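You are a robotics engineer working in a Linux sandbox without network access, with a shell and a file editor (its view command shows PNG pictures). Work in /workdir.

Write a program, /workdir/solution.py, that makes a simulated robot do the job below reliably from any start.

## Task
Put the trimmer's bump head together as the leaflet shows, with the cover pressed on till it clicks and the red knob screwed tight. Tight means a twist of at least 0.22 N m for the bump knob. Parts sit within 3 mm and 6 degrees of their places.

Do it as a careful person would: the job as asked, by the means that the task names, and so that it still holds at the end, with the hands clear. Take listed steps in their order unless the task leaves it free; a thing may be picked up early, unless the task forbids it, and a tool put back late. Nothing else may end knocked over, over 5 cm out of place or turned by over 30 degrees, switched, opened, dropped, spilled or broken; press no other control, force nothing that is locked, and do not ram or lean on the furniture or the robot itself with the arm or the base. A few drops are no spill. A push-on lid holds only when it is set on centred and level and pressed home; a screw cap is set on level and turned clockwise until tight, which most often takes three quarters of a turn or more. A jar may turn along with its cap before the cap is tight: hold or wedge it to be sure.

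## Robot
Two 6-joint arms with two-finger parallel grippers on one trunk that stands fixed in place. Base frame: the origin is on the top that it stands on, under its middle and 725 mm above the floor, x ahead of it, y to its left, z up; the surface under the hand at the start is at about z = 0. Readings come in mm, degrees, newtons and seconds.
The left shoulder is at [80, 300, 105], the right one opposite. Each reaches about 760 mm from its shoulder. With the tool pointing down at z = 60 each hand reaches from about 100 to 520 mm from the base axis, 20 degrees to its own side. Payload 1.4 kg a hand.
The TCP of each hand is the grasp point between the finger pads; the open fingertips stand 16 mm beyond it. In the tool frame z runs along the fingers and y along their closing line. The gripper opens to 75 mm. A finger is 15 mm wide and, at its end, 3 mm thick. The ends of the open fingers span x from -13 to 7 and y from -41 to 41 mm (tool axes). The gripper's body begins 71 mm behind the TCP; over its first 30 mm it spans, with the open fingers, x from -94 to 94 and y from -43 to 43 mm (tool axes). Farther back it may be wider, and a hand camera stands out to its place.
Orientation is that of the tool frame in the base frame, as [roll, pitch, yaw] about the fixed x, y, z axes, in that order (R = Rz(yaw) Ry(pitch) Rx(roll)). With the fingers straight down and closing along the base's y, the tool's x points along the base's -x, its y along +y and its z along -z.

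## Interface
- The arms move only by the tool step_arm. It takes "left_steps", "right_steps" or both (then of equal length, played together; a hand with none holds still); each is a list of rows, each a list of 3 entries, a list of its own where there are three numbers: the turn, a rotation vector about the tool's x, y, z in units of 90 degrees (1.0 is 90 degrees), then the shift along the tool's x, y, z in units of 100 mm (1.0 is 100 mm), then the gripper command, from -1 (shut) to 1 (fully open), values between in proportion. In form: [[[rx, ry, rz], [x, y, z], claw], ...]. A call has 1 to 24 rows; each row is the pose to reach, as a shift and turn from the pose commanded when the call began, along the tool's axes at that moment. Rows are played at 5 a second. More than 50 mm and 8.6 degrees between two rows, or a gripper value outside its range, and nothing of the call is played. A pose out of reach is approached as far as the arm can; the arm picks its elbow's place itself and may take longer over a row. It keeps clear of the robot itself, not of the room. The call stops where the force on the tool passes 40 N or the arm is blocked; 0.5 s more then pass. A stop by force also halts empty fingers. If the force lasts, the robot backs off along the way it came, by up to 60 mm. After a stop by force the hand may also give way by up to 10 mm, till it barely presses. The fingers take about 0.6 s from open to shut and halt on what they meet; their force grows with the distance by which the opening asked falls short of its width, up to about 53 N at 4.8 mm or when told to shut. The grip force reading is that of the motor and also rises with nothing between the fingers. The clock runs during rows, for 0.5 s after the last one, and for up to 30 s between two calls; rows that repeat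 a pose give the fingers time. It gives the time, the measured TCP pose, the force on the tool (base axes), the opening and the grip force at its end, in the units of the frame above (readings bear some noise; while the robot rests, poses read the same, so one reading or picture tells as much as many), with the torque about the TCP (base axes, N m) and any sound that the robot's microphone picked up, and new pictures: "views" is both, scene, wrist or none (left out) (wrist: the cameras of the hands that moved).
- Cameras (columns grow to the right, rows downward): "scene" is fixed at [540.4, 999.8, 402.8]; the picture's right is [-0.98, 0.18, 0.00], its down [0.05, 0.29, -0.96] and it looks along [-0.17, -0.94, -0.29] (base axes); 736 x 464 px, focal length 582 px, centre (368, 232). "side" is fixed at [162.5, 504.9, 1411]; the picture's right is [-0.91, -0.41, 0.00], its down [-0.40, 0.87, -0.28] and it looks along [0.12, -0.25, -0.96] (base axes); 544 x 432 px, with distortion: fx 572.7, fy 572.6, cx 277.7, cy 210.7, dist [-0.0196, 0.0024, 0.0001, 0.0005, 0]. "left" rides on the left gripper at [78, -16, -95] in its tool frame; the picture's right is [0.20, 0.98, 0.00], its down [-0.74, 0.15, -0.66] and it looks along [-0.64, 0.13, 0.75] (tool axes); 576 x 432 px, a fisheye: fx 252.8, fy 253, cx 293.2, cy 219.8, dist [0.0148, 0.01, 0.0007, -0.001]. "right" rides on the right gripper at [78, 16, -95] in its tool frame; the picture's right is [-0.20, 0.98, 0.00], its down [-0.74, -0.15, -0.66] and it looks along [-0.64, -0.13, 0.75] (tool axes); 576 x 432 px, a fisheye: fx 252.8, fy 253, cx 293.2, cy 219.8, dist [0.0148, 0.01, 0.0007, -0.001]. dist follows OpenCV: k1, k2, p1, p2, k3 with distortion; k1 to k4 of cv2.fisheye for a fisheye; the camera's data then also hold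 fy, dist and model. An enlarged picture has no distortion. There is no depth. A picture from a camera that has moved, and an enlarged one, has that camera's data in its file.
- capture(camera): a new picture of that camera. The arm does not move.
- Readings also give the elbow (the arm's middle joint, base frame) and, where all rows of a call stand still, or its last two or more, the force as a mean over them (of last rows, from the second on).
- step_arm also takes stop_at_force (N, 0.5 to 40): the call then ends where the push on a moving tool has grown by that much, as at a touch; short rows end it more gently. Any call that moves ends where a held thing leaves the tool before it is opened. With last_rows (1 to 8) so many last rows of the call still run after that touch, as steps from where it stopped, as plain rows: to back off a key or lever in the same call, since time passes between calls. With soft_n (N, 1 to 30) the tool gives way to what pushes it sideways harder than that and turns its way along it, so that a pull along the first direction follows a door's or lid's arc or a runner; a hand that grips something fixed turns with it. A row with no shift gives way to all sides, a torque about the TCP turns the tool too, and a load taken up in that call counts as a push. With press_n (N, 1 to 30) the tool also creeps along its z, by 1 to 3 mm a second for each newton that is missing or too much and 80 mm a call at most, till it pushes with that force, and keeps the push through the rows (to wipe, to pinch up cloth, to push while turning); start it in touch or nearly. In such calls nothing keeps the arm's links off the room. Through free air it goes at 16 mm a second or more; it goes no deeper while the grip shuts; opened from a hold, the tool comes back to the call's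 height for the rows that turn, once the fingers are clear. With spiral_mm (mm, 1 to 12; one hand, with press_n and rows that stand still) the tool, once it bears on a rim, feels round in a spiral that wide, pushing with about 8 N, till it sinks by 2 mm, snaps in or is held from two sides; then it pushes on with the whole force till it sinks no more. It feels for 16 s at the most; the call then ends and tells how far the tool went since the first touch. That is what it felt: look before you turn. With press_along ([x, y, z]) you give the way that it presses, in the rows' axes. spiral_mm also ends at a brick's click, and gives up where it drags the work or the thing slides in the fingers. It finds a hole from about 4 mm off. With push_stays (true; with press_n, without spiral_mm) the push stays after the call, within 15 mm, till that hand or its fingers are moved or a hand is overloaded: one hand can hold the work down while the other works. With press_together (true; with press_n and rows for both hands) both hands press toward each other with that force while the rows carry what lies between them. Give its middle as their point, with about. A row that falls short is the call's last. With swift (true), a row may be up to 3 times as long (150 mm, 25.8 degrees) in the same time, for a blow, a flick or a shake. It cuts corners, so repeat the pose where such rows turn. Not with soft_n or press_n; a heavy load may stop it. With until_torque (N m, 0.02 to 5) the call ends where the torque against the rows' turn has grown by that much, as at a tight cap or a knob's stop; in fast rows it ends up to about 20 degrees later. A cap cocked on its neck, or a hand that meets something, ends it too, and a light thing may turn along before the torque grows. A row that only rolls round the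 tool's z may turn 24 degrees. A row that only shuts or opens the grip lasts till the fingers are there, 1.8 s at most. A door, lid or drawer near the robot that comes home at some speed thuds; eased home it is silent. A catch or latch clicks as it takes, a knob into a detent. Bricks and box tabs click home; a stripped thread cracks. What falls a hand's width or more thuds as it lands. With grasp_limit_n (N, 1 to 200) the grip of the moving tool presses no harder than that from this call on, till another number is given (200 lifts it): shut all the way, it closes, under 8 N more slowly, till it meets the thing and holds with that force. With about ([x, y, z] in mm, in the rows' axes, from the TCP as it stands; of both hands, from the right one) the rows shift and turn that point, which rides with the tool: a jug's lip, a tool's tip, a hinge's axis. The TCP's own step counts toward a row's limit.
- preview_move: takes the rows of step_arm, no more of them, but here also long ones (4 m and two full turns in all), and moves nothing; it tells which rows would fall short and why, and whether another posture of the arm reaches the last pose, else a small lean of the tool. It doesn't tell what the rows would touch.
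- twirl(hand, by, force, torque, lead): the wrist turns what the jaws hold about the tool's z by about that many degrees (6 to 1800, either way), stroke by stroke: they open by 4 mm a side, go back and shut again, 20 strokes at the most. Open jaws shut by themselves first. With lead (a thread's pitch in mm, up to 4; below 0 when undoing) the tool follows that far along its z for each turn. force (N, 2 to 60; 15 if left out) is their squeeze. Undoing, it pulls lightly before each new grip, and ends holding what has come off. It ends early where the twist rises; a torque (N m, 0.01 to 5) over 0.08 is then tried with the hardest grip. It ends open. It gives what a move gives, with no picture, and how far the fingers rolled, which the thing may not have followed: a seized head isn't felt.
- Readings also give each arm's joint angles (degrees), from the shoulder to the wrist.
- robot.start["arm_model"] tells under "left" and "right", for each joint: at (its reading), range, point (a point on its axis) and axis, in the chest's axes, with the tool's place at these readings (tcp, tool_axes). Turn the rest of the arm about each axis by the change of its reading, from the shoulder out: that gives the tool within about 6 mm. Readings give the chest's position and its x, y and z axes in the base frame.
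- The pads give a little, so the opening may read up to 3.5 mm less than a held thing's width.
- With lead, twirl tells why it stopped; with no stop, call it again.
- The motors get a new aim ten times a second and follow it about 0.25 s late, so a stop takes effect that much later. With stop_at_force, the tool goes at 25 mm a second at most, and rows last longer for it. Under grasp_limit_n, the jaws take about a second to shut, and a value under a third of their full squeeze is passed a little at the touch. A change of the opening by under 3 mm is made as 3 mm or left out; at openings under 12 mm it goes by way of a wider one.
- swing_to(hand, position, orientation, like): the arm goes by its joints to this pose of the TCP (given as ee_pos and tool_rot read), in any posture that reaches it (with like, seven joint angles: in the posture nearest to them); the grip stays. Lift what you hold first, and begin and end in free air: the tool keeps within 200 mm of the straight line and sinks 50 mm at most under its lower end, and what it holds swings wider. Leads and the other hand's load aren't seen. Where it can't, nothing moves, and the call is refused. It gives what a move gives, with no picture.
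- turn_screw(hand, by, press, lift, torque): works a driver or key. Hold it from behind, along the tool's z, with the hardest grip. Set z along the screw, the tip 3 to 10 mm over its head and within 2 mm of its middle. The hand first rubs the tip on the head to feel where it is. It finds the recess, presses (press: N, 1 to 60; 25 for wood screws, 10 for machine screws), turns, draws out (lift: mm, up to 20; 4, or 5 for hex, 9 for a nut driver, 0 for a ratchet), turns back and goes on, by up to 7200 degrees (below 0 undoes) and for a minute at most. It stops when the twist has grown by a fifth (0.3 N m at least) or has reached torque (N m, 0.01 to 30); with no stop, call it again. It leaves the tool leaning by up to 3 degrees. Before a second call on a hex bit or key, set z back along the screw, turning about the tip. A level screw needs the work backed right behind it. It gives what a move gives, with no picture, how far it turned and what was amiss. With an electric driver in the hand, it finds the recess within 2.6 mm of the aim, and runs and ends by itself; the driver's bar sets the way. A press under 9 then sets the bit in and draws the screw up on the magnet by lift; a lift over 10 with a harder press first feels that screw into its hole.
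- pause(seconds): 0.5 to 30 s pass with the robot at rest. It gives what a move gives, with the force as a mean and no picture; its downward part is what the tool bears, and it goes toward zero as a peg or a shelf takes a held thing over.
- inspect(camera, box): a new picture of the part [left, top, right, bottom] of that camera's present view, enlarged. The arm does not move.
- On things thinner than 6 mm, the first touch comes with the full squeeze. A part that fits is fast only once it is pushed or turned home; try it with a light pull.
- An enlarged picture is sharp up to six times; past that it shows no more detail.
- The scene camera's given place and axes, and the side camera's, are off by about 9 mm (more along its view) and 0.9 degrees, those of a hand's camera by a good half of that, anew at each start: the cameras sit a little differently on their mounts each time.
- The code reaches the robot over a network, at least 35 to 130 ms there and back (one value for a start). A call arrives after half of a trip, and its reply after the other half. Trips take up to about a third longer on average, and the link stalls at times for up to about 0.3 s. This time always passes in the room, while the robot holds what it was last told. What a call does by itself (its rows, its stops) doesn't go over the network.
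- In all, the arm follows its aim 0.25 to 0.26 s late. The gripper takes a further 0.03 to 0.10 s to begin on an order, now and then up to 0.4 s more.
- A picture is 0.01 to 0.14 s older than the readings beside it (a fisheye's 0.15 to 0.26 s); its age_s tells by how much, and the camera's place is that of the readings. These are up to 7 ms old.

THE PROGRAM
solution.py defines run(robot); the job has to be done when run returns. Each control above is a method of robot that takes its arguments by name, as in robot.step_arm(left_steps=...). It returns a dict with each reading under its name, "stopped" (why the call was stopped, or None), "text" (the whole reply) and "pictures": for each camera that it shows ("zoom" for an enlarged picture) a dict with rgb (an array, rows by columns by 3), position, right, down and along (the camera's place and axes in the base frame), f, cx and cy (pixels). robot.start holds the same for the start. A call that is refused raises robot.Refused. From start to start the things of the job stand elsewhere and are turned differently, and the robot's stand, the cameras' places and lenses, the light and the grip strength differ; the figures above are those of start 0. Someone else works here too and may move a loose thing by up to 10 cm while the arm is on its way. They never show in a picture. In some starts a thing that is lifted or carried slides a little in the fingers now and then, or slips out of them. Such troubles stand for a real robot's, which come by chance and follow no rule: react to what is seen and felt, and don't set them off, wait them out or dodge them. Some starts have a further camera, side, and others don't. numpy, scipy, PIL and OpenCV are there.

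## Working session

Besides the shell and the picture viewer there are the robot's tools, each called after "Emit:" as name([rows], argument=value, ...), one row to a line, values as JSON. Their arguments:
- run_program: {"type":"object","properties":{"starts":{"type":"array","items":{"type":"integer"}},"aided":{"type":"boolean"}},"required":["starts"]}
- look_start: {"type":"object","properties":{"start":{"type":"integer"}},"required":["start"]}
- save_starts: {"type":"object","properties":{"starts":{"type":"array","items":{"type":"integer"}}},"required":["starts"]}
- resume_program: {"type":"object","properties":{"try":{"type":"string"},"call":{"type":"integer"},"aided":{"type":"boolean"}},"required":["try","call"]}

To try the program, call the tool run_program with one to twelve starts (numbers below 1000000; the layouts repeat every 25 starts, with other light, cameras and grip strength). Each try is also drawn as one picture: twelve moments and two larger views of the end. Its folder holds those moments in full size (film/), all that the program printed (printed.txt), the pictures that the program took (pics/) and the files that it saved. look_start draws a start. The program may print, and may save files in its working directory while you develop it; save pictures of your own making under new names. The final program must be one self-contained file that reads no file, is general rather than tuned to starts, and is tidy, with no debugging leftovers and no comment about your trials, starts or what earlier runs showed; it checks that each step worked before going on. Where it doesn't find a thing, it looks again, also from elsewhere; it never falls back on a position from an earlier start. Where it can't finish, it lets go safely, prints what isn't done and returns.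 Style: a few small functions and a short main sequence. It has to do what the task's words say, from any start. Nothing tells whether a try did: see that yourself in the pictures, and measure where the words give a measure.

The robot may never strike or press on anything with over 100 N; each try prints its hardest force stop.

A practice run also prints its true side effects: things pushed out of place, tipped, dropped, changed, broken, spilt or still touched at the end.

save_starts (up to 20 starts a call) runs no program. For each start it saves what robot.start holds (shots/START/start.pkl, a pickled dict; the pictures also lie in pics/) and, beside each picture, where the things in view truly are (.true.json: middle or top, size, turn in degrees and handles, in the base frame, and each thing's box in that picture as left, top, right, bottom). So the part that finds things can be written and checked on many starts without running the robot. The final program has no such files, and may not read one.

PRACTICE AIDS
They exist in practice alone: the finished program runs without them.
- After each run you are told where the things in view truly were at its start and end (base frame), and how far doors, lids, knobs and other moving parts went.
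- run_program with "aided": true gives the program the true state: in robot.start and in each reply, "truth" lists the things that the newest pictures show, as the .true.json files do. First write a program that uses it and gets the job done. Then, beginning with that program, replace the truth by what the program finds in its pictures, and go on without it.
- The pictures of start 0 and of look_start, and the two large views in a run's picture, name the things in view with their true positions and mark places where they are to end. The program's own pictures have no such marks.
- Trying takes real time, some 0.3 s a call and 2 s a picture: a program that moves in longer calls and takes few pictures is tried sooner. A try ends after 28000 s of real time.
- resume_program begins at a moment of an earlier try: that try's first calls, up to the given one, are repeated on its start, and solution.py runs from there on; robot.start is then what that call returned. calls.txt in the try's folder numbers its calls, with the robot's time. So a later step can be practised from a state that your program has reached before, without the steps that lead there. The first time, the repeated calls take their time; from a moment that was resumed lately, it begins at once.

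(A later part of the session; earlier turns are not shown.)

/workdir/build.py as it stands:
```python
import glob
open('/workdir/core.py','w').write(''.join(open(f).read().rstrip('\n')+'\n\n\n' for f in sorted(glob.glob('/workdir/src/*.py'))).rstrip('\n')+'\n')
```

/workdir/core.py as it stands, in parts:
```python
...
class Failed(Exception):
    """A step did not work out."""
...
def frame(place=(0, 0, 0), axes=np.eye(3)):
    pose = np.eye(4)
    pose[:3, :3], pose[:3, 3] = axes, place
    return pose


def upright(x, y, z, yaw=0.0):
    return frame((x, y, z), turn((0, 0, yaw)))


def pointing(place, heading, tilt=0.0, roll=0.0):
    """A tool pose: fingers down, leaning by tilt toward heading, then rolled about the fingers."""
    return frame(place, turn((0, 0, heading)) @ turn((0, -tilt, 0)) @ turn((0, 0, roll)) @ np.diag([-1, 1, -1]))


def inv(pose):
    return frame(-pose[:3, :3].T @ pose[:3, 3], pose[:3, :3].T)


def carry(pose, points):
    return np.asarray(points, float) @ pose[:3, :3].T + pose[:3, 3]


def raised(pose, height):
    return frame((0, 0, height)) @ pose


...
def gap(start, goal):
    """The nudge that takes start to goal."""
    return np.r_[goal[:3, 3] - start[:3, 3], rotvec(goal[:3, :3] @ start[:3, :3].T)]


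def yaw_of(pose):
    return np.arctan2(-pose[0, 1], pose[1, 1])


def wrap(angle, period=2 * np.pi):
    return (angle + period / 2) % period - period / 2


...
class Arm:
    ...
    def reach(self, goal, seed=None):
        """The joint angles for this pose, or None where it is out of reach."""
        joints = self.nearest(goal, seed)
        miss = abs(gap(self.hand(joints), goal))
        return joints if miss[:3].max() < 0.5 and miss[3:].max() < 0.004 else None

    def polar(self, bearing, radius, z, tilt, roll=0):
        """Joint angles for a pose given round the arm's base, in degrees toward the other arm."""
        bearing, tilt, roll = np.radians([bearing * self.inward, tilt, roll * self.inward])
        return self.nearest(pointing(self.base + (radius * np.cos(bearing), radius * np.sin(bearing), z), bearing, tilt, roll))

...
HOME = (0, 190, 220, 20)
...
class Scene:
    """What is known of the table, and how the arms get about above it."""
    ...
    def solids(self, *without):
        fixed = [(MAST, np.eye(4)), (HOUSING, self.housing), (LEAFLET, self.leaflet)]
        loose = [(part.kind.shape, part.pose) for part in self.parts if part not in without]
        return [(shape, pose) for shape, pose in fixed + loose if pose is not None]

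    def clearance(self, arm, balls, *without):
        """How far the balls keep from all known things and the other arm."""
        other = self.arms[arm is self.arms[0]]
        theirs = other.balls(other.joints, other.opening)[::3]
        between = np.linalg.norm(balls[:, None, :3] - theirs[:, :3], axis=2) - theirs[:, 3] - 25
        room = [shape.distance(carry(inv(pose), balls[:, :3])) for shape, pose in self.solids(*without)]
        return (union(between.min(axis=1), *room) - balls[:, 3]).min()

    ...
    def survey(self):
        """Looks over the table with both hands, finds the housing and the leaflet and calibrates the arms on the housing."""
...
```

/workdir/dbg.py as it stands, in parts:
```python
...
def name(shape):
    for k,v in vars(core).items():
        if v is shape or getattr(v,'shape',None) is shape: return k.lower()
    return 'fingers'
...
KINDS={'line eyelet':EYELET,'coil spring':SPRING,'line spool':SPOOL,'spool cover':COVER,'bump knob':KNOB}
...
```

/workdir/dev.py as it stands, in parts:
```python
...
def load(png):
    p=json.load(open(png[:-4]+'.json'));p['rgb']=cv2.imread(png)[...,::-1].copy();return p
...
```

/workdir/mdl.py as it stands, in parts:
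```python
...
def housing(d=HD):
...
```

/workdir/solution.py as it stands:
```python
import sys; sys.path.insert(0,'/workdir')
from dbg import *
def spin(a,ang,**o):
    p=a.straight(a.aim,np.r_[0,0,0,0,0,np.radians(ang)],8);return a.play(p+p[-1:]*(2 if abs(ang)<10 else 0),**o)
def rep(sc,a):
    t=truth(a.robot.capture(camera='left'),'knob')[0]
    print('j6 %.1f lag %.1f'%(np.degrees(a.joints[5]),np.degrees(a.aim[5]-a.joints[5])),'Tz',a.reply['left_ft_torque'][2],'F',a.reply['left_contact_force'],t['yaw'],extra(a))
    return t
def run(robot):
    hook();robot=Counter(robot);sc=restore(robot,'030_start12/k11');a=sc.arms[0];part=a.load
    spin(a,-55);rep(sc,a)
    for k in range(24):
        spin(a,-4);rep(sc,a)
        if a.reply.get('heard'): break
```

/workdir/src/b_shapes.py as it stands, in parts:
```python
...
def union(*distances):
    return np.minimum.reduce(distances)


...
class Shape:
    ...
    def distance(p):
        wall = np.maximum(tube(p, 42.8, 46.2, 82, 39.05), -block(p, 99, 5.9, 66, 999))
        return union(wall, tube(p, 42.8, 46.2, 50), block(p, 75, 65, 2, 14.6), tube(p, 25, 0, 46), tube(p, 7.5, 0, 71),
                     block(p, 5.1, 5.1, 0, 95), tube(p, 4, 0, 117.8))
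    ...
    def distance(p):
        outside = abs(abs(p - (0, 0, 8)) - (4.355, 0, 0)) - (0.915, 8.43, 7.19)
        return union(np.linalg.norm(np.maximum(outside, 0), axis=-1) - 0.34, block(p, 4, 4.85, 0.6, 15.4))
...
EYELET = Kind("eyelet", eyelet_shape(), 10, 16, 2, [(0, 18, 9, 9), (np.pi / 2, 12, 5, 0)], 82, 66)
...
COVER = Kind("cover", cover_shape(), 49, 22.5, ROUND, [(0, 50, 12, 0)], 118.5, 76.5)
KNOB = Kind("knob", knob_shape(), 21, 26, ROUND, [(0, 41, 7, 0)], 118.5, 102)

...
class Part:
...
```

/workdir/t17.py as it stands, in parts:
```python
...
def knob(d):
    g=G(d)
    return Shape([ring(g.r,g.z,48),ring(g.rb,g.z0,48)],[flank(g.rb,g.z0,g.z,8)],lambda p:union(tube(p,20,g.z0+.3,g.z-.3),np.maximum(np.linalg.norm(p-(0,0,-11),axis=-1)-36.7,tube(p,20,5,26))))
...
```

```bash
cd /workdir && for r in 021 022 023 024 025 026 027 028 029 030; do echo "=== $r"; cat runs/${r}_start12/solution.py | grep -v '^import\|^from'; done
```

```text
=== 021
def run(robot):
    hook();robot=Counter(robot);sc=restore(robot,'018_start12/s0')
    for part,x,grip in ((sc.parts[0],39.9,18),(sc.parts[1],-39.9,12)):
        a,g,seat=direct(sc,part,upright(x,0,66),grip=grip)
        pick(sc,a,part,g);log('held',gap(inv(g.tool),part.held)*(1,1,1,57,57,57))
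        z=enter_slot(sc,a,seat)
        a.shift((0,0,66+g.short-z),3);s=inspect_both(sc,a);log('seen',s.part[:3,3],gap(a.hand(),a.hand(a.aim))[:3])
        a.grip(g.width+4);a.shift((0,0,25));a.close_up(carry(sc.housing,(x,0,75)),30);tell(sc,'eyelet',a.side)
        a.load=None;part.home=True;part.pose=sc.housing@seat
    save(sc,'s1')
    part=sc.parts[2];a,g,seat=direct(sc,part,upright(0,0,50))
    pick(sc,a,part,g);log('held',gap(inv(g.tool),part.held)*(1,1,1,57,57,57))
    hover(sc,a,raised(seat,74));save(sc,'spring_above')
    for k in range(9):
        s=inspect_both(sc,a);log('seen',s.part[:3,3],np.degrees(gap(seat,s.part)[3:]),'lag',gap(a.hand(),a.hand(a.aim))[:3])
        a.shift(np.r_[s.nudge(s.part,upright(0,0,0,yaw_of(s.part)))[:2]*.5,-8.5],3)
    s=inspect_both(sc,a);log('seen',s.part[:3,3],np.degrees(gap(seat,s.part)[3:]),'lag',gap(a.hand(),a.hand(a.aim))[:3])
    a.grip(g.width+4);a.shift((0,0,70));a.close_up(carry(sc.housing,(0,0,65)),50);tell(sc,'spring',a.side)
    a.load=None;part.home=True;part.pose=sc.housing@seat
    save(sc,'s2')
=== 022
def run(robot):
    hook();robot=Counter(robot);sc=restore(robot,'018_start12/s0')
    for part,x,grip in ((sc.parts[0],39.9,18),(sc.parts[1],-39.9,12)):
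        a,g,seat=direct(sc,part,upright(x,0,66),grip=grip)
        pick(sc,a,part,g);log('held',gap(inv(g.tool),part.held)*(1,1,1,57,57,57))
        z=enter_slot(sc,a,seat)
        a.shift((0,0,66+g.short-z),3);s=inspect_both(sc,a);log('seen',s.part[:3,3],gap(a.hand(),a.hand(a.aim))[:3])
        a.grip(g.width+4);a.shift((0,0,25));a.close_up(carry(sc.housing,(x,0,75)),30);tell(sc,'eyelet',a.side)
        a.load=None;part.home=True;part.pose=sc.housing@seat
    save(sc,'s1')
    part=sc.parts[2];a,g,seat=direct(sc,part,upright(0,0,50))
    pick(sc,a,part,g);log('held',gap(inv(g.tool),part.held)*(1,1,1,57,57,57),a.width)
    hover(sc,a,raised(seat,74));save(sc,'spring_above')
    for dz in (-24,-24,-11,-14):
        s=inspect_both(sc,a);log('seen',s.part[:3,3],np.degrees(gap(seat,s.part)[3:]),'lag',gap(a.hand(),a.hand(a.aim))[:3])
        a.shift(np.r_[s.nudge(s.part,upright(0,0,0,yaw_of(s.part)))[:2]*.5,dz],3)
    s=inspect_both(sc,a);log('seen',s.part[:3,3],np.degrees(gap(seat,s.part)[3:]),'lag',gap(a.hand(),a.hand(a.aim))[:3])
    a.grip(g.width+4);a.shift((0,0,70));a.close_up(carry(sc.housing,(0,0,65)),50);tell(sc,'spring',a.side)
    a.load=None;part.home=True;part.pose=sc.housing@seat
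    save(sc,'s2')
=== 023
def run(robot):
    hook();robot=Counter(robot);sc=restore(robot,'022_start12/s2')
    part=sc.parts[3];a,g,seat=direct(sc,part,upright(0,0,72))
    pick(sc,a,part,g);log('held',gap(inv(g.tool),part.held)*(1,1,1,57,57,57),a.width)
    hover(sc,a,raised(seat,51));save(sc,'spool_above')
    for k in range(11):
        s=inspect_both(sc,a);lag=gap(a.hand(),a.hand(a.aim))[:3];log('seen',s.part[:3,3],np.degrees(gap(seat,s.part)[3:]),'lag',lag)
        if lag[2]<-8: break
        a.shift(s.nudge(s.part,upright(0,0,s.part[2,3],yaw_of(seat)))*(.5,.5,0,0,0,.5)+(0,0,-7,0,0,0),3)
    tell(sc,'spool',a.side);save(sc,'spool_down')
=== 024
def state(sc,a,seat):
    s=inspect_both(sc,a);lag=gap(a.hand(),a.hand(a.aim))[:3];log('seen',s.part[:3,3],np.degrees(gap(seat,s.part)[3:]),'lag',lag,'F',a.reply[a.side+'_contact_force']);return s,lag
def run(robot):
    hook();robot=Counter(robot);sc=restore(robot,'023_start12/spool_down');a=sc.arms[0];part=a.load
    for k in range(2): a.shift((0,0,-5),3);state(sc,a,np.eye(4))
    tell(sc,'line spool',a.side)
    a.shift((0,0,8));a.grip(36);a.shift((0,0,50));tell(sc,'line spool',a.side);a.load=None;part.home=True;part.pose=sc.housing@upright(0,0,54)
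    save(sc,'s3')
    part=sc.parts[4];plan=direct(sc,part,upright(0,0,79));a,g,seat=plan
    if a is not sc.arms[0]: sc.travel(sc.arms[0],sc.arms[0].polar(*HOME))
    pick(sc,a,part,g);log('held',gap(inv(g.tool),part.held)*(1,1,1,57,57,57),a.width)
    hover(sc,a,raised(seat,44));save(sc,'cover_above')
    for dz in (-20,-12,-5,-5,-5):
        s,lag=state(sc,a,seat)
        a.shift(s.nudge(s.part,upright(0,0,s.part[2,3],yaw_of(s.part)))*(.5,.5,0,0,0,0)+(0,0,dz,0,0,0),3)
    s,lag=state(sc,a,seat);tell(sc,'cover',a.side);save(sc,'cover_down')
=== 025
def state(sc,a,seat):
    s=inspect_both(sc,a);lag=gap(a.hand(),a.hand(a.aim))[:3];log('seen',s.part[:3,3],np.degrees(gap(seat,s.part)[3:]),'lag',lag,'F',a.reply[a.side+'_contact_force'],a.reply[a.side+'_ft_torque']);return s,lag
def run(robot):
    hook();robot=Counter(robot);sc=restore(robot,'024_start12/cover_down');a=sc.arms[0];part=a.load;keys=set(robot.start);D=[]
    for k in range(9):
        ok=a.shift((0,0,-5),2.5);state(sc,a,np.eye(4));new=set(a.reply)-keys
        if new: log([(k,a.reply[k]) for k in new if k!='truth' and 'pictures' not in k])
        _,pl,ax=a.chain(a.joints);tcp=a.chain(a.joints)[0][:3,3];F=np.array(a.reply['left_contact_force']);T=np.array(a.reply['left_ft_torque'])
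        log('tau',(np.cross(ax,tcp-pl)@F/1000+ax@T)*10,'dq',np.degrees(a.joints-a.aim))
        if not ok: break
    tell(sc,'cover',a.side);save(sc,'cover_pressed')
=== 026
def run(robot):
    hook();robot=Counter(robot);sc=restore(robot,'024_start12/cover_down');a=sc.arms[0];part=a.load
    for k in range(9):
        a.shift((0,0,-8),2.5)
        if a.reply.get('heard'): break
    a.glide(a.hand());a.shift(gap(a.hand(a.aim),a.hand())) ;a.grip(58);a.shift((0,0,40));a.load=None;part.home=True;part.pose=sc.housing@upright(0,0,76.5)
    tell(sc,'cover',a.side);save(sc,'s4')
    part=sc.parts[5];plan=direct(sc,part,upright(0,0,102),tilts=[0])
    if plan is None:
        print('no direct');return
    a,g,seat=plan
    pick(sc,a,part,g);log('held',gap(inv(g.tool),part.held)*(1,1,1,57,57,57),a.width)
    hover(sc,a,raised(seat,22));save(sc,'knob_above')
    for dz in (-5,-5,-5,-5):
        s,lag=state(sc,a,seat)
        if lag[2]<-5: break
        a.shift(s.nudge(s.part,upright(0,0,s.part[2,3],yaw_of(s.part)))*(.5,.5,0,0,0,0)+(0,0,dz,0,0,0),3)
    s,lag=state(sc,a,seat);tell(sc,'knob',a.side);save(sc,'knob_down')
=== 027
def run(robot):
    hook();robot=Counter(robot);sc=restore(robot,'026_start12/knob_down');a=sc.arms[0];part=a.load
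    for k in range(5):
        a.note(robot.twirl(hand='left',by=360,force=30,torque=0.35,lead=2));a.aim=a.joints.copy()
        print(a.reply['t'],a.reply['stopped'],extra(a),a.width,a.hand()[:3,3],np.degrees(a.joints[5]),a.reply['left_ft_torque'],a.reply['left_contact_force'])
        tell(sc,'knob',a.side)
=== 028
def spin(a,ang,step,**o):
    n=int(abs(ang)/step+.999);return a.play([a.aim+np.r_[0,0,0,0,0,np.radians(ang)*(k+1)/n] for k in range(n)],**o)
def rep(sc,a):
    t=truth(a.robot.capture(camera='left'),'knob')[0]
    print('j6 %.1f lag %.1f'%(np.degrees(a.joints[5]),np.degrees(a.aim[5]-a.joints[5])),'Tz',a.reply['left_ft_torque'][2],'F',a.reply['left_contact_force'],'z %.1f'%a.hand()[2,3],t['centre'][2],t['yaw'],t['tilt'],a.reply['stopped'],extra(a))
    return t
def run(robot):
    hook();robot=Counter(robot);sc=restore(robot,'026_start12/knob_down');a=sc.arms[0];part=a.load
    print(rep(sc,a))
    for s in range(3):
        for k in range(8):
            if a.aim[5]<np.radians(-85): break
            spin(a,-25,6,until_torque=0.3);rep(sc,a)
            if a.reply['stopped']: return
        a.grip(52);spin(a,95-np.degrees(a.aim[5]),20);a.grip(0);rep(sc,a)
=== 029
def spin(a,ang,**o):
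    return a.play(a.straight(a.aim,np.r_[0,0,0,0,0,np.radians(ang)],8),**o)
def rep(sc,a):
    t=truth(a.robot.capture(camera='left'),'knob')[0]
    print('j6 %.1f lag %.1f'%(np.degrees(a.joints[5]),np.degrees(a.aim[5]-a.joints[5])),gap(a.hand(),a.hand(a.aim))*(1,1,1,57,57,57),'Tz',a.reply['left_ft_torque'][2],'F',a.reply['left_contact_force'],'z %.1f'%a.hand()[2,3],t['centre'][2],t['yaw'],t['tilt'],a.reply['stopped'],extra(a))
    return t
def run(robot):
    hook();robot=Counter(robot);sc=restore(robot,'026_start12/knob_down');a=sc.arms[0];part=a.load
    for s in range(4):
        for k in range(8):
            if a.aim[5]<np.radians(-55): break
            spin(a,-45,until_torque=0.3);rep(sc,a)
            if a.reply['stopped']: return
        a.grip(55);spin(a,180);a.grip(0);rep(sc,a)
=== 030
def spin(a,ang,**o):
    return a.play(a.straight(a.aim,np.r_[0,0,0,0,0,np.radians(ang)],8),**o)
def rep(sc,a):
    t=truth(a.robot.capture(camera='left'),'knob')[0]
    print('j6 %.1f lag %.1f'%(np.degrees(a.joints[5]),np.degrees(a.aim[5]-a.joints[5])),gap(a.hand(),a.hand(a.aim))*(1,1,1,57,57,57),'Tz',a.reply['left_ft_torque'][2],'F',a.reply['left_contact_force'],'z %.1f'%a.hand()[2,3],t['centre'][2],t['yaw'],t['tilt'],a.reply['stopped'],extra(a))
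    return t
def run(robot):
    hook();robot=Counter(robot);sc=restore(robot,'026_start12/knob_down');a=sc.arms[0];part=a.load
    a.shift((0,-3,0));spin(a,-90)
    for s in range(14):
        a.grip(55);spin(a,180);a.grip(0);save(sc,'k%d'%s)
        for k in range(2):
            spin(a,-90,until_torque=0.3)
            if a.reply['stopped']: break
        rep(sc,a)
        if a.reply['stopped']: print(a.reply['text'][:600]);return
```

```bash
cd /workdir && for r in 022 023 024 026; do echo "=== $r"; cat runs/${r}_start12/dbg.txt | cut -c1-210 | grep -v '] fit' | tail -42; done
```

```text
=== 022
[0] plan left 18 6.000000000000026
[4] held [-2.3 -0.3 -0.8 -0.1  0.6  1.1]
[8] rests [43.6 -0.1 81.3] [42.8 -0.2 82. ] [42.7 -0.5 82. ] [-0.2  0.2 -0.2] 0.5136716443871979 free [42.3 -0.6 82.4]
[9] try [ 0.5  1.2 -0.1] [ 0.3  0.  -0.7] 0.3375504324718189
[10] try [ 0.9 -0.5 -0.1] [-0.2 -0.1 -0.9] 0.31489475553714363
[11] try [-1.  -0.3 -0. ] [-0.  -0.  -1.3] 0.34209196912374307
[12] try [-0.3 -0.2 -7.2] [-0.2  0.  -0.9] 0.29389503126229477
[13] seen [39.9  0.1 74.6] [ 0.1 -0.2 -0.8]
[13] plan left 12 6.000000000000026
[17] held [-1.8 -0.4 -1.4 -0.2  0.2  0.7]
[21] rests [-42.9   0.3  82.7] [-42.8  -0.4  82. ] [-42.8  -0.5  82. ] [ 0.1  0.2 -0.1] 0.45295613982880717 free [-43.    0.3  82.7]
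[22] try [ 0.1  0.9 -0.1] [-1.2 -0.1  0.2] 0.04298666222184297
[23] try [ 0.1  0.4 -6.5] [-0.9 -0.2  0.2] 0.03301893888424468
[24] seen [-40.3   0.   67.9] [-0.1  0.3 -2.1]
[24] saved s1 102
[24] plan left 22 6.000000000000026
[28] held [-2.8  1.2  1.9 -0.4  0.2  0. ] 21.4
[30] saved spring_above 117
[31] seen [ -0.6   0.2 124. ] [ 0.3 -0.   0.3] lag [-0.1  0.4  0.9]
[32] seen [-0.5 -0.3 99.8] [ 0.4 -0.9  0.4] lag [0.6 0.5 0.6]
[33] seen [ 0.4  0.  78.8] [-0.1 -1.7  0.1] lag [-0.   1.3 -0.8]
[34] seen [ 0.2  0.3 69.5] [-0.6 -1.4  0. ] lag [-0.1  1.  -1.5]
[35] seen [ 0.2 -0.2 55.3] [ 0.1 -0.4  0. ] lag [ 0.1  1.4 -1.7]
[35] saved s2 130
=== 023
[0] plan left 29 6.000000000000026
[4] held [-2.   0.5 -0.5 -0.6 -0.4  0.3] 28.8
[6] saved spool_above 145
[7] seen [ -0.3  -0.4 122.8] [ 0.1 -0.  -0.1] lag [-0.3  0.5  1.7]
[8] seen [ -0.5  -0.  116.3] [-0.1  0.1 -0.3] lag [-0.1  0.4  1.2]
[9] seen [ -0.4   0.2 109.4] [-0.1  0.1 -0.4] lag [0.1 0.1 1.3]
[10] seen [ -0.6   0.2 102.2] [-0.1  0.2 -0.2] lag [0.5 0.2 1.5]
[11] seen [-0.6  0.2 95.1] [-0.1  0.2 -0.3] lag [0.8 0.3 1.4]
[12] seen [-0.5 -0.  88.3] [-0.2  0.2 -0.1] lag [1.  0.5 1.2]
[13] seen [-0.2 -0.6 81.7] [-0.3  0.1  0. ] lag [0.3 0.7 0.7]
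[14] seen [-0.9  1.3 75.2] [1.  0.9 0.2] lag [0.8 0.7 1. ]
[15] seen [-0.7  1.4 68.2] [0.9 0.9 0.5] lag [ 0.9 -0.   0.5]
[16] seen [-0.4  0.7 61.6] [0.3 0.8 0.6] lag [ 1.  -0.1  0.3]
[17] seen [-0.2  0.3 55.9] [-0.   0.9  0.5] lag [ 0.9  0.1 -0.8]
[17] saved spool_down 168
=== 024
[1] seen [-0.2  0.2 54.2] [ -1.    0.3 -89.8] lag [  1.3  -0.5 -10.9] F [1.8, -1.8, 9.4]
[2] seen [-0.2  0.1 54.3] [ -1.4  -0.2 -89.8] lag [  1.6  -0.5 -15.6] F [1.2, -1.3, 12.2]
[2] saved s3 177
[2] plan left 50 6.000000000000026
[6] held [ 0.6 -0.3  0.6  0.2 -0.8 -0. ] 48.8
[8] saved cover_above 192
[9] seen [  0.8   0.9 124.8] [-0.5  0.1 -0.3] lag [0.7 0.4 1.8] F [0.8, -1.2, 0.3]
[10] seen [  1.2   0.5 103.7] [-0.1  0.2 -0.3] lag [ 0.7 -0.2  1.5] F [1.1, -1.7, 0.3]
[11] seen [ 1.3  0.3 92.5] [-0.3  0.1 -0.2] lag [1.  0.3 1.3] F [0.9, 0.7, -0.7]
[12] seen [ 1.4 -0.1 87.6] [-0.5  0.1 -0.2] lag [ 0.2 -0.3  0.6] F [0.6, -0.7, 0.1]
[13] seen [ 1.4 -0.2 82.8] [-0.6  0.1 -0.2] lag [ 0.1 -0.5  0.2] F [0.6, -0.2, 0.4]
[14] seen [-0.2  0.  78.4] [-0.8  0.5 -0.1] lag [ 0.6 -0.4 -0.3] F [1.7, -0.8, 2.0]
[14] saved cover_down 204
=== 026
[0] play left {} None [('heard', 'snap')] at [266.3 130.5 105.1] F [-0.6, 2.2, 13.5] [0.11, 0.11, -0.09] w 48.8 t 288.8
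[0] saved s4 212
[0] plan left 41 0.0
[4] held [-0.2 -0.  -0.5  0.2 -0.7  0. ] 40.7
[6] saved knob_above 227
[7] seen [ -0.2  -0.4 123.5] [ 0.3  0.4 -0.1] lag [ 1.2  0.9 -0.7] F [0.9, -1.7, 2.1] [0.04, 0.04, 0.04]
[8] seen [ -0.3  -0.1 117. ] [ 0.5  0.4 -0.1] lag [1.4 1.2 0.9] F [-0.2, -1.8, 0.5] [0.02, 0.01, 0.03]
[9] seen [ -0.2  -0.4 111.9] [ 0.7  0.6 -0.2] lag [0.6 1.4 1.3] F [0.4, -0.8, 0.6] [0.02, 0.03, 0.0]
[10] seen [  0.1  -1.1 108.1] [ 0.3  0.7 -0.1] lag [-0.1  1.9  0.1] F [2.0, -3.4, 3.6] [0.21, 0.15, 0.04]
[11] seen [  0.   -1.3 108. ] [ 0.1  0.5 -0.1] lag [-0.6  2.5 -4.6] F [3.0, -3.2, 6.0] [0.18, 0.12, 0.02]
[11] saved knob_down 237
```

```bash
cd /workdir && grep -v '] fit' runs/025_start12/dbg.txt | cut -c1-220; python3 - <<'E'
import pickle,numpy as np,core
st=pickle.load(open('runs/018_start12/s0.pkl','rb'))
print(st['leaflet'][:3,3],np.degrees(core.yaw_of(st['leaflet'])),st['housing'][:3,3],np.degrees(core.yaw_of(st['housing'])))
s=pickle.load(open('shots/12/start.pkl','rb'));print(s.keys());print(s['arm_model']['left'])
E
```

```text
[1] seen [ 0.2 -0.1 78.1] [ -0.9  -0.5 -90.1] lag [ 0.6 -0.4 -4.7] F [3.1, -2.2, 6.2] [0.09, -0.05, -0.01]
[1] [("left joints allow a turn about the tool's z of", [120.0, -130.0])]
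[1] tau [ -0.8 -15.2 -24.2  -8.    1.4  -0.4] dq [-0.  -0.2 -0.8  1.1 -0.2 -0.3]
[2] seen [ 0.4 -0.1 78. ] [ -0.9  -0.8 -90. ] lag [ 0.5 -0.3 -9.4] F [0.7, -2.1, 8.3] [0.16, 0.12, 0.01]
[2] [("left joints allow a turn about the tool's z of", [120.0, -120.0])]
[2] tau [  3.  -18.8 -22.7  -1.5  -1.6   0.6] dq [ 0.  -0.8 -1.4  1.6 -0.1 -0.2]
[3] seen [ 0.3 -0.1 77.7] [ -0.9  -0.9 -90. ] lag [  0.5  -0.3 -13.9] F [1.6, -2.1, 12.8] [0.16, 0.16, 0.0]
[3] [("left joints allow a turn about the tool's z of", [120.0, -130.0])]
[3] tau [  1.5 -29.8 -35.1  -2.5  -0.9   0.3] dq [ 0.  -1.3 -1.9  2.3  0.  -0.1]
[4] seen [ 0.5 -1.7 76.4] [ -1.4  -0.9 -90. ] lag [  0.7  -0.7 -18.5] F [1.3, -0.7, 15.3] [0.14, 0.11, -0.02]
[4] [("left joints allow a turn about the tool's z of", [120.0, -130.0])]
[4] tau [ -0.6 -36.5 -38.9  -0.2   0.6  -0.3] dq [-0.  -1.9 -2.4  2.9  0.  -0.1]
[4] play left {} None [('heard', 'snap')] at [266.5 130.1 104.9] F [1.6, -1.0, 16.8] [0.11, 0.21, -0.03] w 48.8 t 295.0
[5] seen [-0.   0.1 76.7] [ -0.6  -0.5 -90.1] lag [  1.1  -0.3 -22.5] F [1.6, -1.0, 16.8] [0.11, 0.21, -0.03]
[5] [("left joints allow a turn about the tool's z of", [120.0, -120.0]), ('heard', 'snap')]
[5] tau [ -0.5 -39.7 -43.3  -0.7  -0.4  -0.2] dq [ 0.  -2.4 -2.7  3.4 -0.1 -0.1]
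[6] seen [ 0.1  0.2 76.8] [ -0.6  -0.6 -90. ] lag [  1.1  -0.5 -27.2] F [-0.5, 1.8, 19.8] [0.13, 0.18, -0.06]
[6] [("left joints allow a turn about the tool's z of", [120.0, -130.0])]
[6] tau [ -2.2 -47.4 -42.3   7.2   1.2  -0.8] dq [ 0.1 -3.3 -2.9  3.8 -0.  -0.1]
[7] seen [ 0.1  0.1 76.7] [ -0.5  -0.5 -90. ] lag [  1.   -0.6 -32. ] F [-0.7, 0.9, 22.7] [0.08, 0.19, -0.05]
[7] [("left joints allow a turn about the tool's z of", [120.0, -130.0])]
[7] tau [ -0.1 -54.9 -51.    5.8  -0.6  -0.3] dq [ 0.  -3.7 -3.7  4.7 -0.  -0. ]
[8] seen [ 1.6 -1.8 75.5] [ -0.4  -0.4 -89.9] lag [  1.  -1. -36.] F [-1.6, 1.5, 25.2] [0.1, 0.2, -0.02]
[8] [("left joints allow a turn about the tool's z of", [120.0, -130.0])]
[8] tau [ -0.1 -60.8 -54.5   8.4  -0.8   0.1] dq [-0.1 -4.3 -3.9  5.3 -0.1 -0.1]
[516.05841917 -82.385599    -2.90473341] -135.10077017670503 [268.27447607 131.9759109    0.        ] 45.466683495045764
dict_keys(['stopped', 'text', 't', 'left_ee_pos', 'left_tool_rot', 'left_contact_force', 'left_ft_torque', 'left_width', 'left_gripper_force', 'left_joint angles', 'left_elbow', 'right_ee_pos', 'right_tool_rot', 'right_contact_force', 'right_ft_torque', 'right_width', 'right_gripper_force', 'right_joint angles', 'right_elbow', 'chest position', 'chest axes', 'pictures', 'arm_model'])
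{'at': [0.42, 26.03, 0.0, 73.33, 81.97, 89.83, 0.41], 'range': [[-148.0, 173.0], [-88.0, 118.0], [0.0, 0.0], [2.0, 175.0], [-88.0, 88.0], [2.0, 178.0], [-118.0, 118.0]], 'point': [[60.0, 300.0, -40.9], [80.0, 299.8, 0.0], [80.0, 299.8, 0.0], [195.9, 299.0, 237.3], [447.3, 297.1, 256.6], [485.1, 296.9, 181.7], [444.8, 297.1, 147.3]], 'axis': [[0.0, 0.0, -1.0], [0.0073, 1.0, 0.0], [0.0, 0.0, 0.0], [0.0073, 1.0, 0.0], [0.0073, 1.0, 0.0], [0.9997, -0.0073, -0.0233], [0.0233, 0.0028, 0.9997]], 'slides': [False, False, False, False, False, False, False], 'tcp': [397.8, 296.7, 17.4], 'tool_axes': [[-0.9997, 0.0002, 0.0233], [0.0001, 1.0, -0.0028], [-0.0233, -0.0028, -0.9997]]}
```

```bash
cd /workdir && sed -i 's/KNOB = Kind("knob", knob_shape(), 21, 26, ROUND, \[(0, 41, 7, 0)\], 118.5, 102)/KNOB = Kind("knob", knob_shape(), 21, 26, ROUND, [(0, 41, 7, 0)], 118.5, 101)/' src/b_shapes.py && cat > src/f_plan.py <<'E'
# ------------------------------------------------------------------ choosing how to take and set down a part

TILTS = np.radians([6, 12, 0, 18, 24, 30, 36, 44])
FINGER_ROOM = 9.0
HOVER = 6.0


@dataclass
class Grasp:
    arm: Arm
    tool: np.ndarray  # the tool's pose in the part's frame
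    width: float
    rise: float  # how far the hand must rise for the fingertips to clear the part
    short: float  # how far above its seat the part must be let go

    @property
    def wide(self):
        return min(self.width + 2 * FINGER_ROOM, 75)


@dataclass
class Move:
    grasp: Grasp
    start: np.ndarray
    goal: np.ndarray
    final: bool  # False where the part is only brought to a handier spot


def grasps(scene, kind, tilts):
    """All ways to hold a part, the handiest first."""
    for tilt in tilts:
        for heading, width, tip, short in kind.grips:
            tool = pointing((0, 0, 0), heading, tilt)
            place = -carry(tool, (1.5, 0, 14))
            place[2] = tip - carry(tool, (7, 0, 16))[2]
            for arm in sorted(scene.arms, key=lambda arm: np.linalg.norm(arm.base - scene.housing[:3, 3])):
                yield Grasp(arm, frame(place) @ tool, width, kind.height - tip, short)


def off_bearing(arm, tool):
    """How far the tool is turned from pointing away from the arm's base."""
    offset = tool[:3, 3] - arm.base
    return wrap(yaw_of(tool) - np.arctan2(offset[1], offset[0]))


def elbow_room(scene, part, arm, tool, rise, opening):
    """How clear the hand keeps of other things at this pose and on its way up; below 0 if it touches or is out of reach."""
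    high = arm.reach(raised(tool, rise))
    low = None if high is None else arm.reach(raised(tool, -5), high)
    if low is None:
        return -1
    balls = np.vstack([arm.balls(low + (high - low) * (5 + up) / (5 + rise), opening) for up in (0, rise / 2)])
    return scene.clearance(arm, balls, part) if (balls[:, 2] - balls[:, 3]).min() > 1 else -1


def stance(scene, part, pose, grasp, rise, opening):
    """Of the turns of pose that look alike, the one that suits the hand best; None if none does."""
    options = [pose @ upright(0, 0, 0, yaw) for yaw in np.arange(part.kind.symmetry) * 2 * np.pi / part.kind.symmetry]
    best, best_room = None, 0.0
    for off, index in sorted((abs(off_bearing(grasp.arm, option @ grasp.tool)), i) for i, option in enumerate(options)):
        if off > 1.9 or best_room > 8:
            break
        room = elbow_room(scene, part, grasp.arm, options[index] @ grasp.tool, rise, opening)
        if room > best_room:
            best, best_room = options[index], room
    return best


def table_stance(scene, part, pose, grasp):
    return stance(scene, part, pose, grasp, grasp.rise + 12, grasp.wide)


def swing(scene, part, arm, pose, held):
    """The range of turns about its axis through which the hand can take the knob."""
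    def limit(step):
        angle = 0.0
        while abs(angle) < 1.6:
            tool = pose @ upright(0, 0, 0, angle + step) @ inv(held)
            if elbow_room(scene, part, arm, tool, 10, 57) < 2:
                break
            angle += step
        return angle
    return limit(-0.15), limit(0.15)


def seats(scene, part):
    """Where the part may go, in the base frame."""
    places = [scene.housing @ upright(x, 0, part.kind.seat) for x in ((39.9, -39.9) if part.kind is EYELET else (0,))]
    taken = [other.pose for other in scene.parts if other.home and other.kind is part.kind]
    return [place for place in places if all(np.linalg.norm(gap(place, pose)[:3]) > 20 for pose in taken)]


def fittings(scene, part):
    """The grasps with which the part can be put in, each with the part's final pose."""
    kind = part.kind
    for grasp in grasps(scene, kind, TILTS[:5]):
        for seat in seats(scene, part):
            rise = kind.entry + HOVER + 8 - kind.seat - grasp.short
            goal = stance(scene, part, raised(seat, grasp.short), grasp, rise, grasp.width + 5)
            if goal is not None and (kind is not KNOB or np.ptp(swing(scene, part, grasp.arm, goal, inv(grasp.tool))) > 1.9):
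                yield grasp, raised(goal, -grasp.short)


def free_spots(scene, part):
    """Free places on the table between the part and the housing."""
    spots = np.mgrid[100:500:30, -390:400:30, 10:11].reshape(3, -1).T
    room = union(*(shape.distance(carry(inv(pose), spots)) for shape, pose in scene.solids(part))) - part.kind.radius
    to_housing, to_part = (np.linalg.norm(spots - pose[:3, 3], axis=1) for pose in (scene.housing, part.pose))
    order = np.argsort(2 * to_housing + to_part - 2 * np.minimum(room, 50))
    return [spots[i, :2] for i in order if room[i] > 20 and to_housing[i] < 300]


def plan(scene, part):
    """How to put the part in, or else how to bring it to where that can be done."""
    endings = []
    for grasp, goal in fittings(scene, part):
        start = table_stance(scene, part, part.pose, grasp)
        if start is not None:
            return Move(grasp, start, goal, True)
        endings.append(grasp)
    takes = [(grasp, table_stance(scene, part, part.pose, grasp)) for grasp in grasps(scene, part.kind, TILTS)]
    takes = [(grasp, start) for grasp, start in takes if start is not None]
    for spot in free_spots(scene, part) if takes else ():
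        for ending in endings[:3]:
            pose = upright(*spot, 0)
            for twist in (0, 0.6, -0.6):
                pose = pose @ upright(0, 0, 0, twist - off_bearing(ending.arm, pose @ ending.tool))
                if elbow_room(scene, part, ending.arm, pose @ ending.tool, 40, 75) < 12:
                    continue
                for grasp, start in takes[:8]:
                    goal = table_stance(scene, part, pose, grasp)
                    if goal is not None:
                        return Move(grasp, start, goal, False)
    raise Failed(f"the {part.kind.name} can't be reached")
E
python3 build.py && cat > t19.py <<'E'
import json,glob,pickle,sys,time,numpy as np,core
from core import *
from dbg import KINDS
H=pickle.load(open('tmp/housings.pkl','rb'))
class R: pass
def mk(s):
    r=R();r.start=pickle.load(open(f'shots/{s}/start.pkl','rb'));sc=Scene(r)
    T={}
    for f in glob.glob(f'shots/{s}/pics/*.true.json'):
        for t in json.load(open(f))['things']: T[(t['name'],tuple(t['centre']))]=t
    sc.housing=upright(H[s][0],H[s][1],0,H[s][2])
    for n,k in KINDS.items():
        for t in T.values():
            if t['name']==n: sc.parts.append(Part(k,upright(*t['centre'][:2],0,np.radians(t['yaw']))))
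    for t in T.values():
        if t['name']=='leaflet': sc.leaflet=upright(*t['centre'][:2],0,np.radians(t['yaw']))
    for a in sc.arms: a.joints=a.polar(*HOME);a.aim=a.joints.copy()
    return sc
if __name__=='__main__':
  for s in map(int,sys.argv[1:]):
    sc=mk(s);out=[];t0=time.time()
    for p in sc.parts:
        for k in range(3):
            try: m=plan(sc,p)
            except Failed as e: out.append('FAIL '+str(e));break
            g=m.grasp;tl=np.degrees(np.arccos(min(1,-g.tool[2,2])))
            d='%s%s t%d w%d o%d/%d'%(p.kind.name[:3],g.arm.side[0].upper(),round(tl),g.width,np.degrees(off_bearing(g.arm,m.start@g.tool)),np.degrees(off_bearing(g.arm,m.goal@g.tool)))
            if not m.final: d+=' ->(%d,%d)'%tuple(m.goal[:2,3])
            if m.final and p.kind is KNOB: d+=' sw%d'%np.degrees(np.ptp(swing(sc,p,g.arm,m.goal,inv(g.tool))))
            out.append(d);p.pose=m.goal
            if m.final: p.home=True;break
    print(s,'%.0fs'%(time.time()-t0),' | '.join(out),flush=True)
E
(python3 t19.py $(seq 0 12) > tmp/p1.txt &  python3 t19.py $(seq 13 24) > tmp/p2.txt; wait); cat tmp/p1.txt tmp/p2.txt
```

```text
0 2s eyeL t6 w18 o-54/61 | eyeL t6 w18 o-36/74 | sprL t18 w22 o-3/-22 | spoL t6 w29 o22/-6 | covL t6 w50 o3/22 | knoL t6 w41 o5/-6 sw171
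1 2s eyeL t12 w12 o76/-24 | eyeL t6 w18 o-73/76 | sprL t12 w22 o1/-4 | spoL t12 w29 o2/-19 | covL t12 w50 o-1/26 | knoL t18 w41 o-55/-4 sw171
2 1s eyeL t6 w18 o-79/83 | eyeL t6 w18 o-26/-71 | sprL t6 w22 o6/6 | spoL t6 w29 o5/6 | covL t6 w50 o-4/-53 | knoL t6 w41 o25/6 sw171
3 2s eyeL t6 w18 o15/75 | eyeL t6 w18 o-24/87 | sprL t12 w22 o-44/-8 | spoL t12 w29 o-14/-8 | covL t12 w50 o5/36 | knoL t6 w41 o-58/6 sw171
4 1s eyeL t6 w18 o-63/80 | eyeR t6 w18 o-81/-9 | sprL t6 w22 o4/-2 | spoL t12 w29 o22/-2 | covL t6 w50 o80/42 | knoL t6 w41 o-2/-2 sw171
5 2s eyeL t6 w18 o-72/65 | eyeL t6 w18 o77/75 | sprL t12 w22 o-9/-4 | spoL t12 w29 o4/-19 | covL t12 w50 o-4/25 | knoL t12 w41 o1/-4 sw180
6 3s eyeL t6 w18 o-37/-57 | eyeL t6 w18 o-84/-47 | sprL t6 w22 o1/37 | spoL t12 w29 o-27/37 | covL t12 w50 o6/-7 | knoR t24 w41 o5/7 sw120
7 4s eyeL t6 w18 o-61/87 | eyeL t6 w18 o22/-66 | FAIL the spring can't be reached | spoL t6 w29 o-64/11 | covL t6 w50 o-7/56 | knoL t6 w41 o-2/-3 sw171
8 2s eyeL t6 w18 o3/67 | eyeL t6 w12 o-69/-11 | sprL t12 w22 o-2/-2 | spoL t12 w29 o32/-17 | covL t18 w50 o-14/27 | knoL t12 w41 o-12/-2 sw171
9 1s eyeL t6 w18 o67/77 | eyeL t6 w18 o-36/-88 | sprL t6 w22 o-5/-5 | spoL t6 w29 o73/-5 | covL t6 w50 o5/39 | knoL t6 w41 o-5/-5 sw171
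10 1s eyeL t18 w12 o-5/-34 | eyeR t6 w18 o54/-28 | sprR t6 w22 o6/-31 | spoR t12 w29 o-1/-31 | covR t6 w50 o-2/-1 | knoR t6 w41 o6/-1 sw189
11 1s eyeL t6 w18 o-48/-45 | eyeL t6 w18 o-53/-35 | sprL t6 w22 o1/-40 | spoL t6 w29 o11/-40 | covR t12 w50 o5/-4 | knoL t6 w41 o-5/4 sw171
12 1s eyeL t6 w18 o-53/73 | eyeL t6 w12 o-75/0 | sprL t6 w22 o-2/-8 | spoL t6 w29 o-22/-8 | covL t6 w50 o0/36 | knoL t6 w41 o3/6 sw171
13 1s eyeR t6 w18 o-103/85 | eyeR t6 w12 o-56/8 | sprR t6 w22 o3/2 | spoR t12 w29 o33/2 | covR t6 w50 o-6/-42 | knoR t6 w41 o-2/2 sw189
14 6s FAIL the eyelet can't be reached | eyeL t6 w18 o-42/-72 | sprL t6 w22 o2/24 | spoL t36 w29 o2/0 ->(310,30) | spoL t6 w29 o0/24 | covL t12 w50 o-3/-20 | knoL t6 w41 o0/-5 sw171
15 2s eyeL t6 w18 o-80/71 | eyeL t6 w18 o5/83 | sprL t12 w22 o-2/-12 | spoL t12 w29 o-2/-12 | covL t12 w50 o-7/32 | knoL t12 w41 o-31/2 sw171
16 2s eyeL t6 w18 o-37/9 | eyeR t30 w12 o59/56 ->(160,-60) | eyeR t6 w18 o-34/-81 | sprR t6 w22 o-20/1 | spoR t12 w29 o0/1 | covR t6 w50 o0/-43 | knoR t6 w41 o0/1 sw189
17 2s eyeL t6 w18 o87/61 | eyeL t6 w12 o-41/-16 | sprL t24 w22 o-2/-23 | spoL t12 w29 o1/-23 | covL t6 w50 o-7/22 | knoL t6 w41 o-2/7 sw171
18 3s eyeL t18 w18 o54/7 | eyeR t6 w18 o18/-68 | sprR t12 w22 o-7/15 | spoR t12 w29 o1/15 | covR t12 w50 o6/-29 | knoR t24 w41 o-4/0 sw171
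19 3s eyeL t12 w18 o78/63 | eyeL t6 w18 o-18/75 | sprL t6 w22 o21/-20 | spoL t12 w29 o-25/-20 | covR t6 w50 o-4/-2 ->(280,0) | covL t6 w50 o0/24 | knoL t6 w41 o1/-5 sw171
20 2s eyeL t6 w18 o21/60 | eyeL t6 w18 o-25/73 | sprL t6 w22 o68/-23 | spoL t6 w29 o-40/-23 | covL t24 w50 o7/22 | knoL t6 w41 o6/6 sw171
21 6s eyeL t6 w18 o-53/69 | eyeL t6 w18 o40/81 | FAIL the spring can't be reached | spoL t12 w29 o37/-14 | covR t6 w50 o-6/-2 ->(280,-30) | covL t6 w50 o0/30 | knoL t6 w41 o18/0 sw171
22 5s eyeL t12 w12 o-13/-60 | eyeL t6 w18 o-87/36 | sprL t6 w22 o0/32 | spoL t44 w29 o-11/80 ->(400,-30) | spoL t12 w29 o34/32 | covL t18 w50 o-13/2 | knoL t6 w41 o-5/2 sw171
23 2s eyeL t6 w18 o-9/-57 | eyeL t6 w18 o50/-47 | sprL t6 w22 o-3/37 | spoL t12 w29 o6/37 | covR t24 w50 o-4/7 | knoL t12 w41 o64/7 sw171
24 3s eyeL t44 w18 o79/35 ->(460,90) | eyeL t6 w18 o34/58 | eyeL t6 w18 o-69/70 | sprL t18 w22 o0/-25 | spoL t12 w29 o-19/-25 | covL t6 w50 o6/19 | knoL t6 w41 o-2/4 sw180
```

```bash
cd /workdir && python3 - <<'E'
import pickle,numpy as np,core
from core import *
S=pickle.load(open('tmp/survey.pkl','rb'));H=pickle.load(open('tmp/housings.pkl','rb'))
print(type(S))
for k,v in S.items():
    print(k,type(v),[type(x) for x in v] if not isinstance(v,dict) else v.keys())
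    break
for k,v in S.items():
    h=v['housing'] if isinstance(v,dict) else v[0]
    print(k,np.round(h[:3,3]),round(yaw_of(h),2),np.round(H[k],1))
E
```

```text
<class 'dict'>
0 <class 'dict'> dict_keys(['views', 'H', 'truth'])Traceback (most recent call last):
  File "<stdin>", line 9, in <module>
KeyError: 'housing'
```

```bash
cd /workdir && python3 - <<'E'
import pickle,numpy as np,core
from core import *
S=pickle.load(open('tmp/survey.pkl','rb'));H=pickle.load(open('tmp/housings.pkl','rb'))
for k,v in S.items():
    h=v['H']
    print(k,np.round(h[:3,3]),round(yaw_of(h),2),np.round(H[k],1))
    T=v['truth']; T=T['things'] if isinstance(T,dict) else T
    print('   ',[(t['name'][-6:],np.round(carry(inv(h),t['centre'])[:2]).astype(int).tolist()) for t in T if 'pot' not in t['name']])
print([type(x) for x in v['views'][0]])
E
```

```text
0 [381. 162.   0.] 0.79 [371.5 171.2   0.8]
    [('eyelet', [287, 76]), ('eyelet', [191, 109]), ('spring', [118, -137]), (' spool', [-190, 123]), (' cover', [-358, 2]), ('p knob', [-154, -13]), ('eaflet', [126, -306])]
10 [383. -88.   0.] 0.03 [ 378.3 -105.4    0. ]
    [('eyelet', [84, 182]), ('eyelet', [59, -123]), ('spring', [115, -65]), (' spool', [20, 89]), (' cover', [-119, 136]), ('p knob', [-217, -17]), ('eaflet', [-14, -322])]
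11 [249.  86.   0.] 1.6 [241.3  83.4   1.6]
    [('eyelet', [-34, -175]), ('eyelet', [20, -133]), ('spring', [94, -91]), (' spool', [-80, 117]), (' cover', [-277, -82]), ('p knob', [72, 170]), ('eaflet', [39, -307]), ('e ball', [485, -343])]
14 [345. 175.   0.] 1.55 [348.7 168.7   1.6]
    [('eyelet', [-87, -69]), ('eyelet', [229, 83]), ('spring', [-115, 72]), (' spool', [-170, -220]), (' cover', [-316, 36]), ('p knob', [-148, -43]), ('eaflet', [117, -288])]
16 [326. -51.   0.] 2.34 [323.3 -52.9   2.4]
    [('eyelet', [237, -87]), ('eyelet', [170, 186]), ('spring', [32, -89]), (' spool', [-238, -4]), (' cover', [-7, 119]), ('p knob', [170, 32]), ('eaflet', [16, -305]), ('e ball', [501, -328])]
2 [258. 277.   0.] 1.56 [240.4 280.9   1.6]
    [('eyelet', [183, 36]), ('eyelet', [31, -127]), ('spring', [216, 87]), (' spool', [-106, 77]), (' cover', [-226, -12]), ('p knob', [109, 62]), ('e ball', [507, -316])]
22 [361.  92.   0.] -0.01 [375.2  96.6  -0. ]
    [('eyelet', [-89, -4]), ('eyelet', [-344, 67]), ('spring', [-138, -100]), (' spool', [303, -13]), (' cover', [182, -10]), ('p knob', [-160, 93]), ('eaflet', [86, 283])]
5 [422. 113.   0.] 0.75 [417.3 130.6   0.8]
    [('eyelet', [24, 162]), ('eyelet', [213, 53]), ('spring', [-45, -60]), (' spool', [-150, 92]), (' cover', [-273, -20]), ('p knob', [-100, -121]), ('eaflet', [-86, -279])]
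7 [200. 228.   0.] 1.58 [224.7 271.4   1.6]
    [('eyelet', [144, -78]), ('eyelet', [-113, 53]), ('spring', [-9, -89]), (' spool', [-83, 192]), (' cover', [-373, 88]), ('p knob', [-214, 36]), ('eaflet', [72, -287])]
[<class 'str'>, <class 'str'>, <class 'str'>, <class 'str'>, <class 'str'>, <class 'str'>]
```

```bash
cd /workdir && python3 - <<'E'
import pickle,numpy as np,core,cv2,json
from core import *
S=pickle.load(open('tmp/survey.pkl','rb'))
print([t for t in (S[5]['truth']['things'] if isinstance(S[5]['truth'],dict) else S[5]['truth']) if 'spring' in t['name']])
print(S[5]['views'][0].keys(), len(S[5]['views']))
ims=[v['rgb'] if 'rgb' in v else None for v in S[5]['views']]
a=np.vstack([np.hstack(ims[:3]),np.hstack(ims[3:6])]);cv2.imwrite('tmp/v.png',a[...,::-1])
E
```

```text
[{'name': 'coil spring', 'centre': [430.0, 39.0, 12.0], 'size': [22.0, 22.0, 24.0], 'yaw': -135.0, 'tilt': 0, 'foot_top_z': [0.0, 24.0]}]
dict_keys(['side', 'data', 'hand', 'cal', 'raw', 'rawhand']) 14Traceback (most recent call last):
  File "<stdin>", line 7, in <module>
cv2.error: OpenCV(4.12.0) :-1: error: (-5:Bad argument) in function 'imwrite'
> Overload resolution failed:
>  - img data type = object is not supported
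>  - Expected Ptr<cv::UMat> for argument 'img'
```

View /workdir/tmp/v.png

```text
The path /workdir/tmp/v.png does not exist. Please provide a valid path.
```

```bash
cd /workdir && python3 - <<'E'
import pickle,numpy as np,core,cv2,json
from core import *
S=pickle.load(open('tmp/survey.pkl','rb'))
V=S[5]['views']
print([(v['side'],v['data']['rgb'].shape,v['data'].get('model')) for v in V])
ims=[v['data']['rgb'] for v in V if v['data']['rgb'].shape==(432,576,3)][:6]
a=np.vstack([np.hstack(ims[:3]),np.hstack(ims[3:6])]);cv2.imwrite('tmp/v.png',a[...,::-1])
E
```

```text
[('left', (432, 576, 3), 'fisheye'), ('left', (432, 576, 3), 'fisheye'), ('left', (432, 576, 3), 'fisheye'), ('left', (432, 576, 3), 'fisheye'), ('left', (432, 576, 3), 'fisheye'), ('left', (432, 576, 3), 'fisheye'), ('left', (432, 576, 3), 'fisheye'), ('right', (432, 576, 3), 'fisheye'), ('right', (432, 576, 3), 'fisheye'), ('right', (432, 576, 3), 'fisheye'), ('right', (432, 576, 3), 'fisheye'), ('right', (432, 576, 3), 'fisheye'), ('right', (432, 576, 3), 'fisheye'), ('right', (432, 576, 3), 'fisheye')]
```

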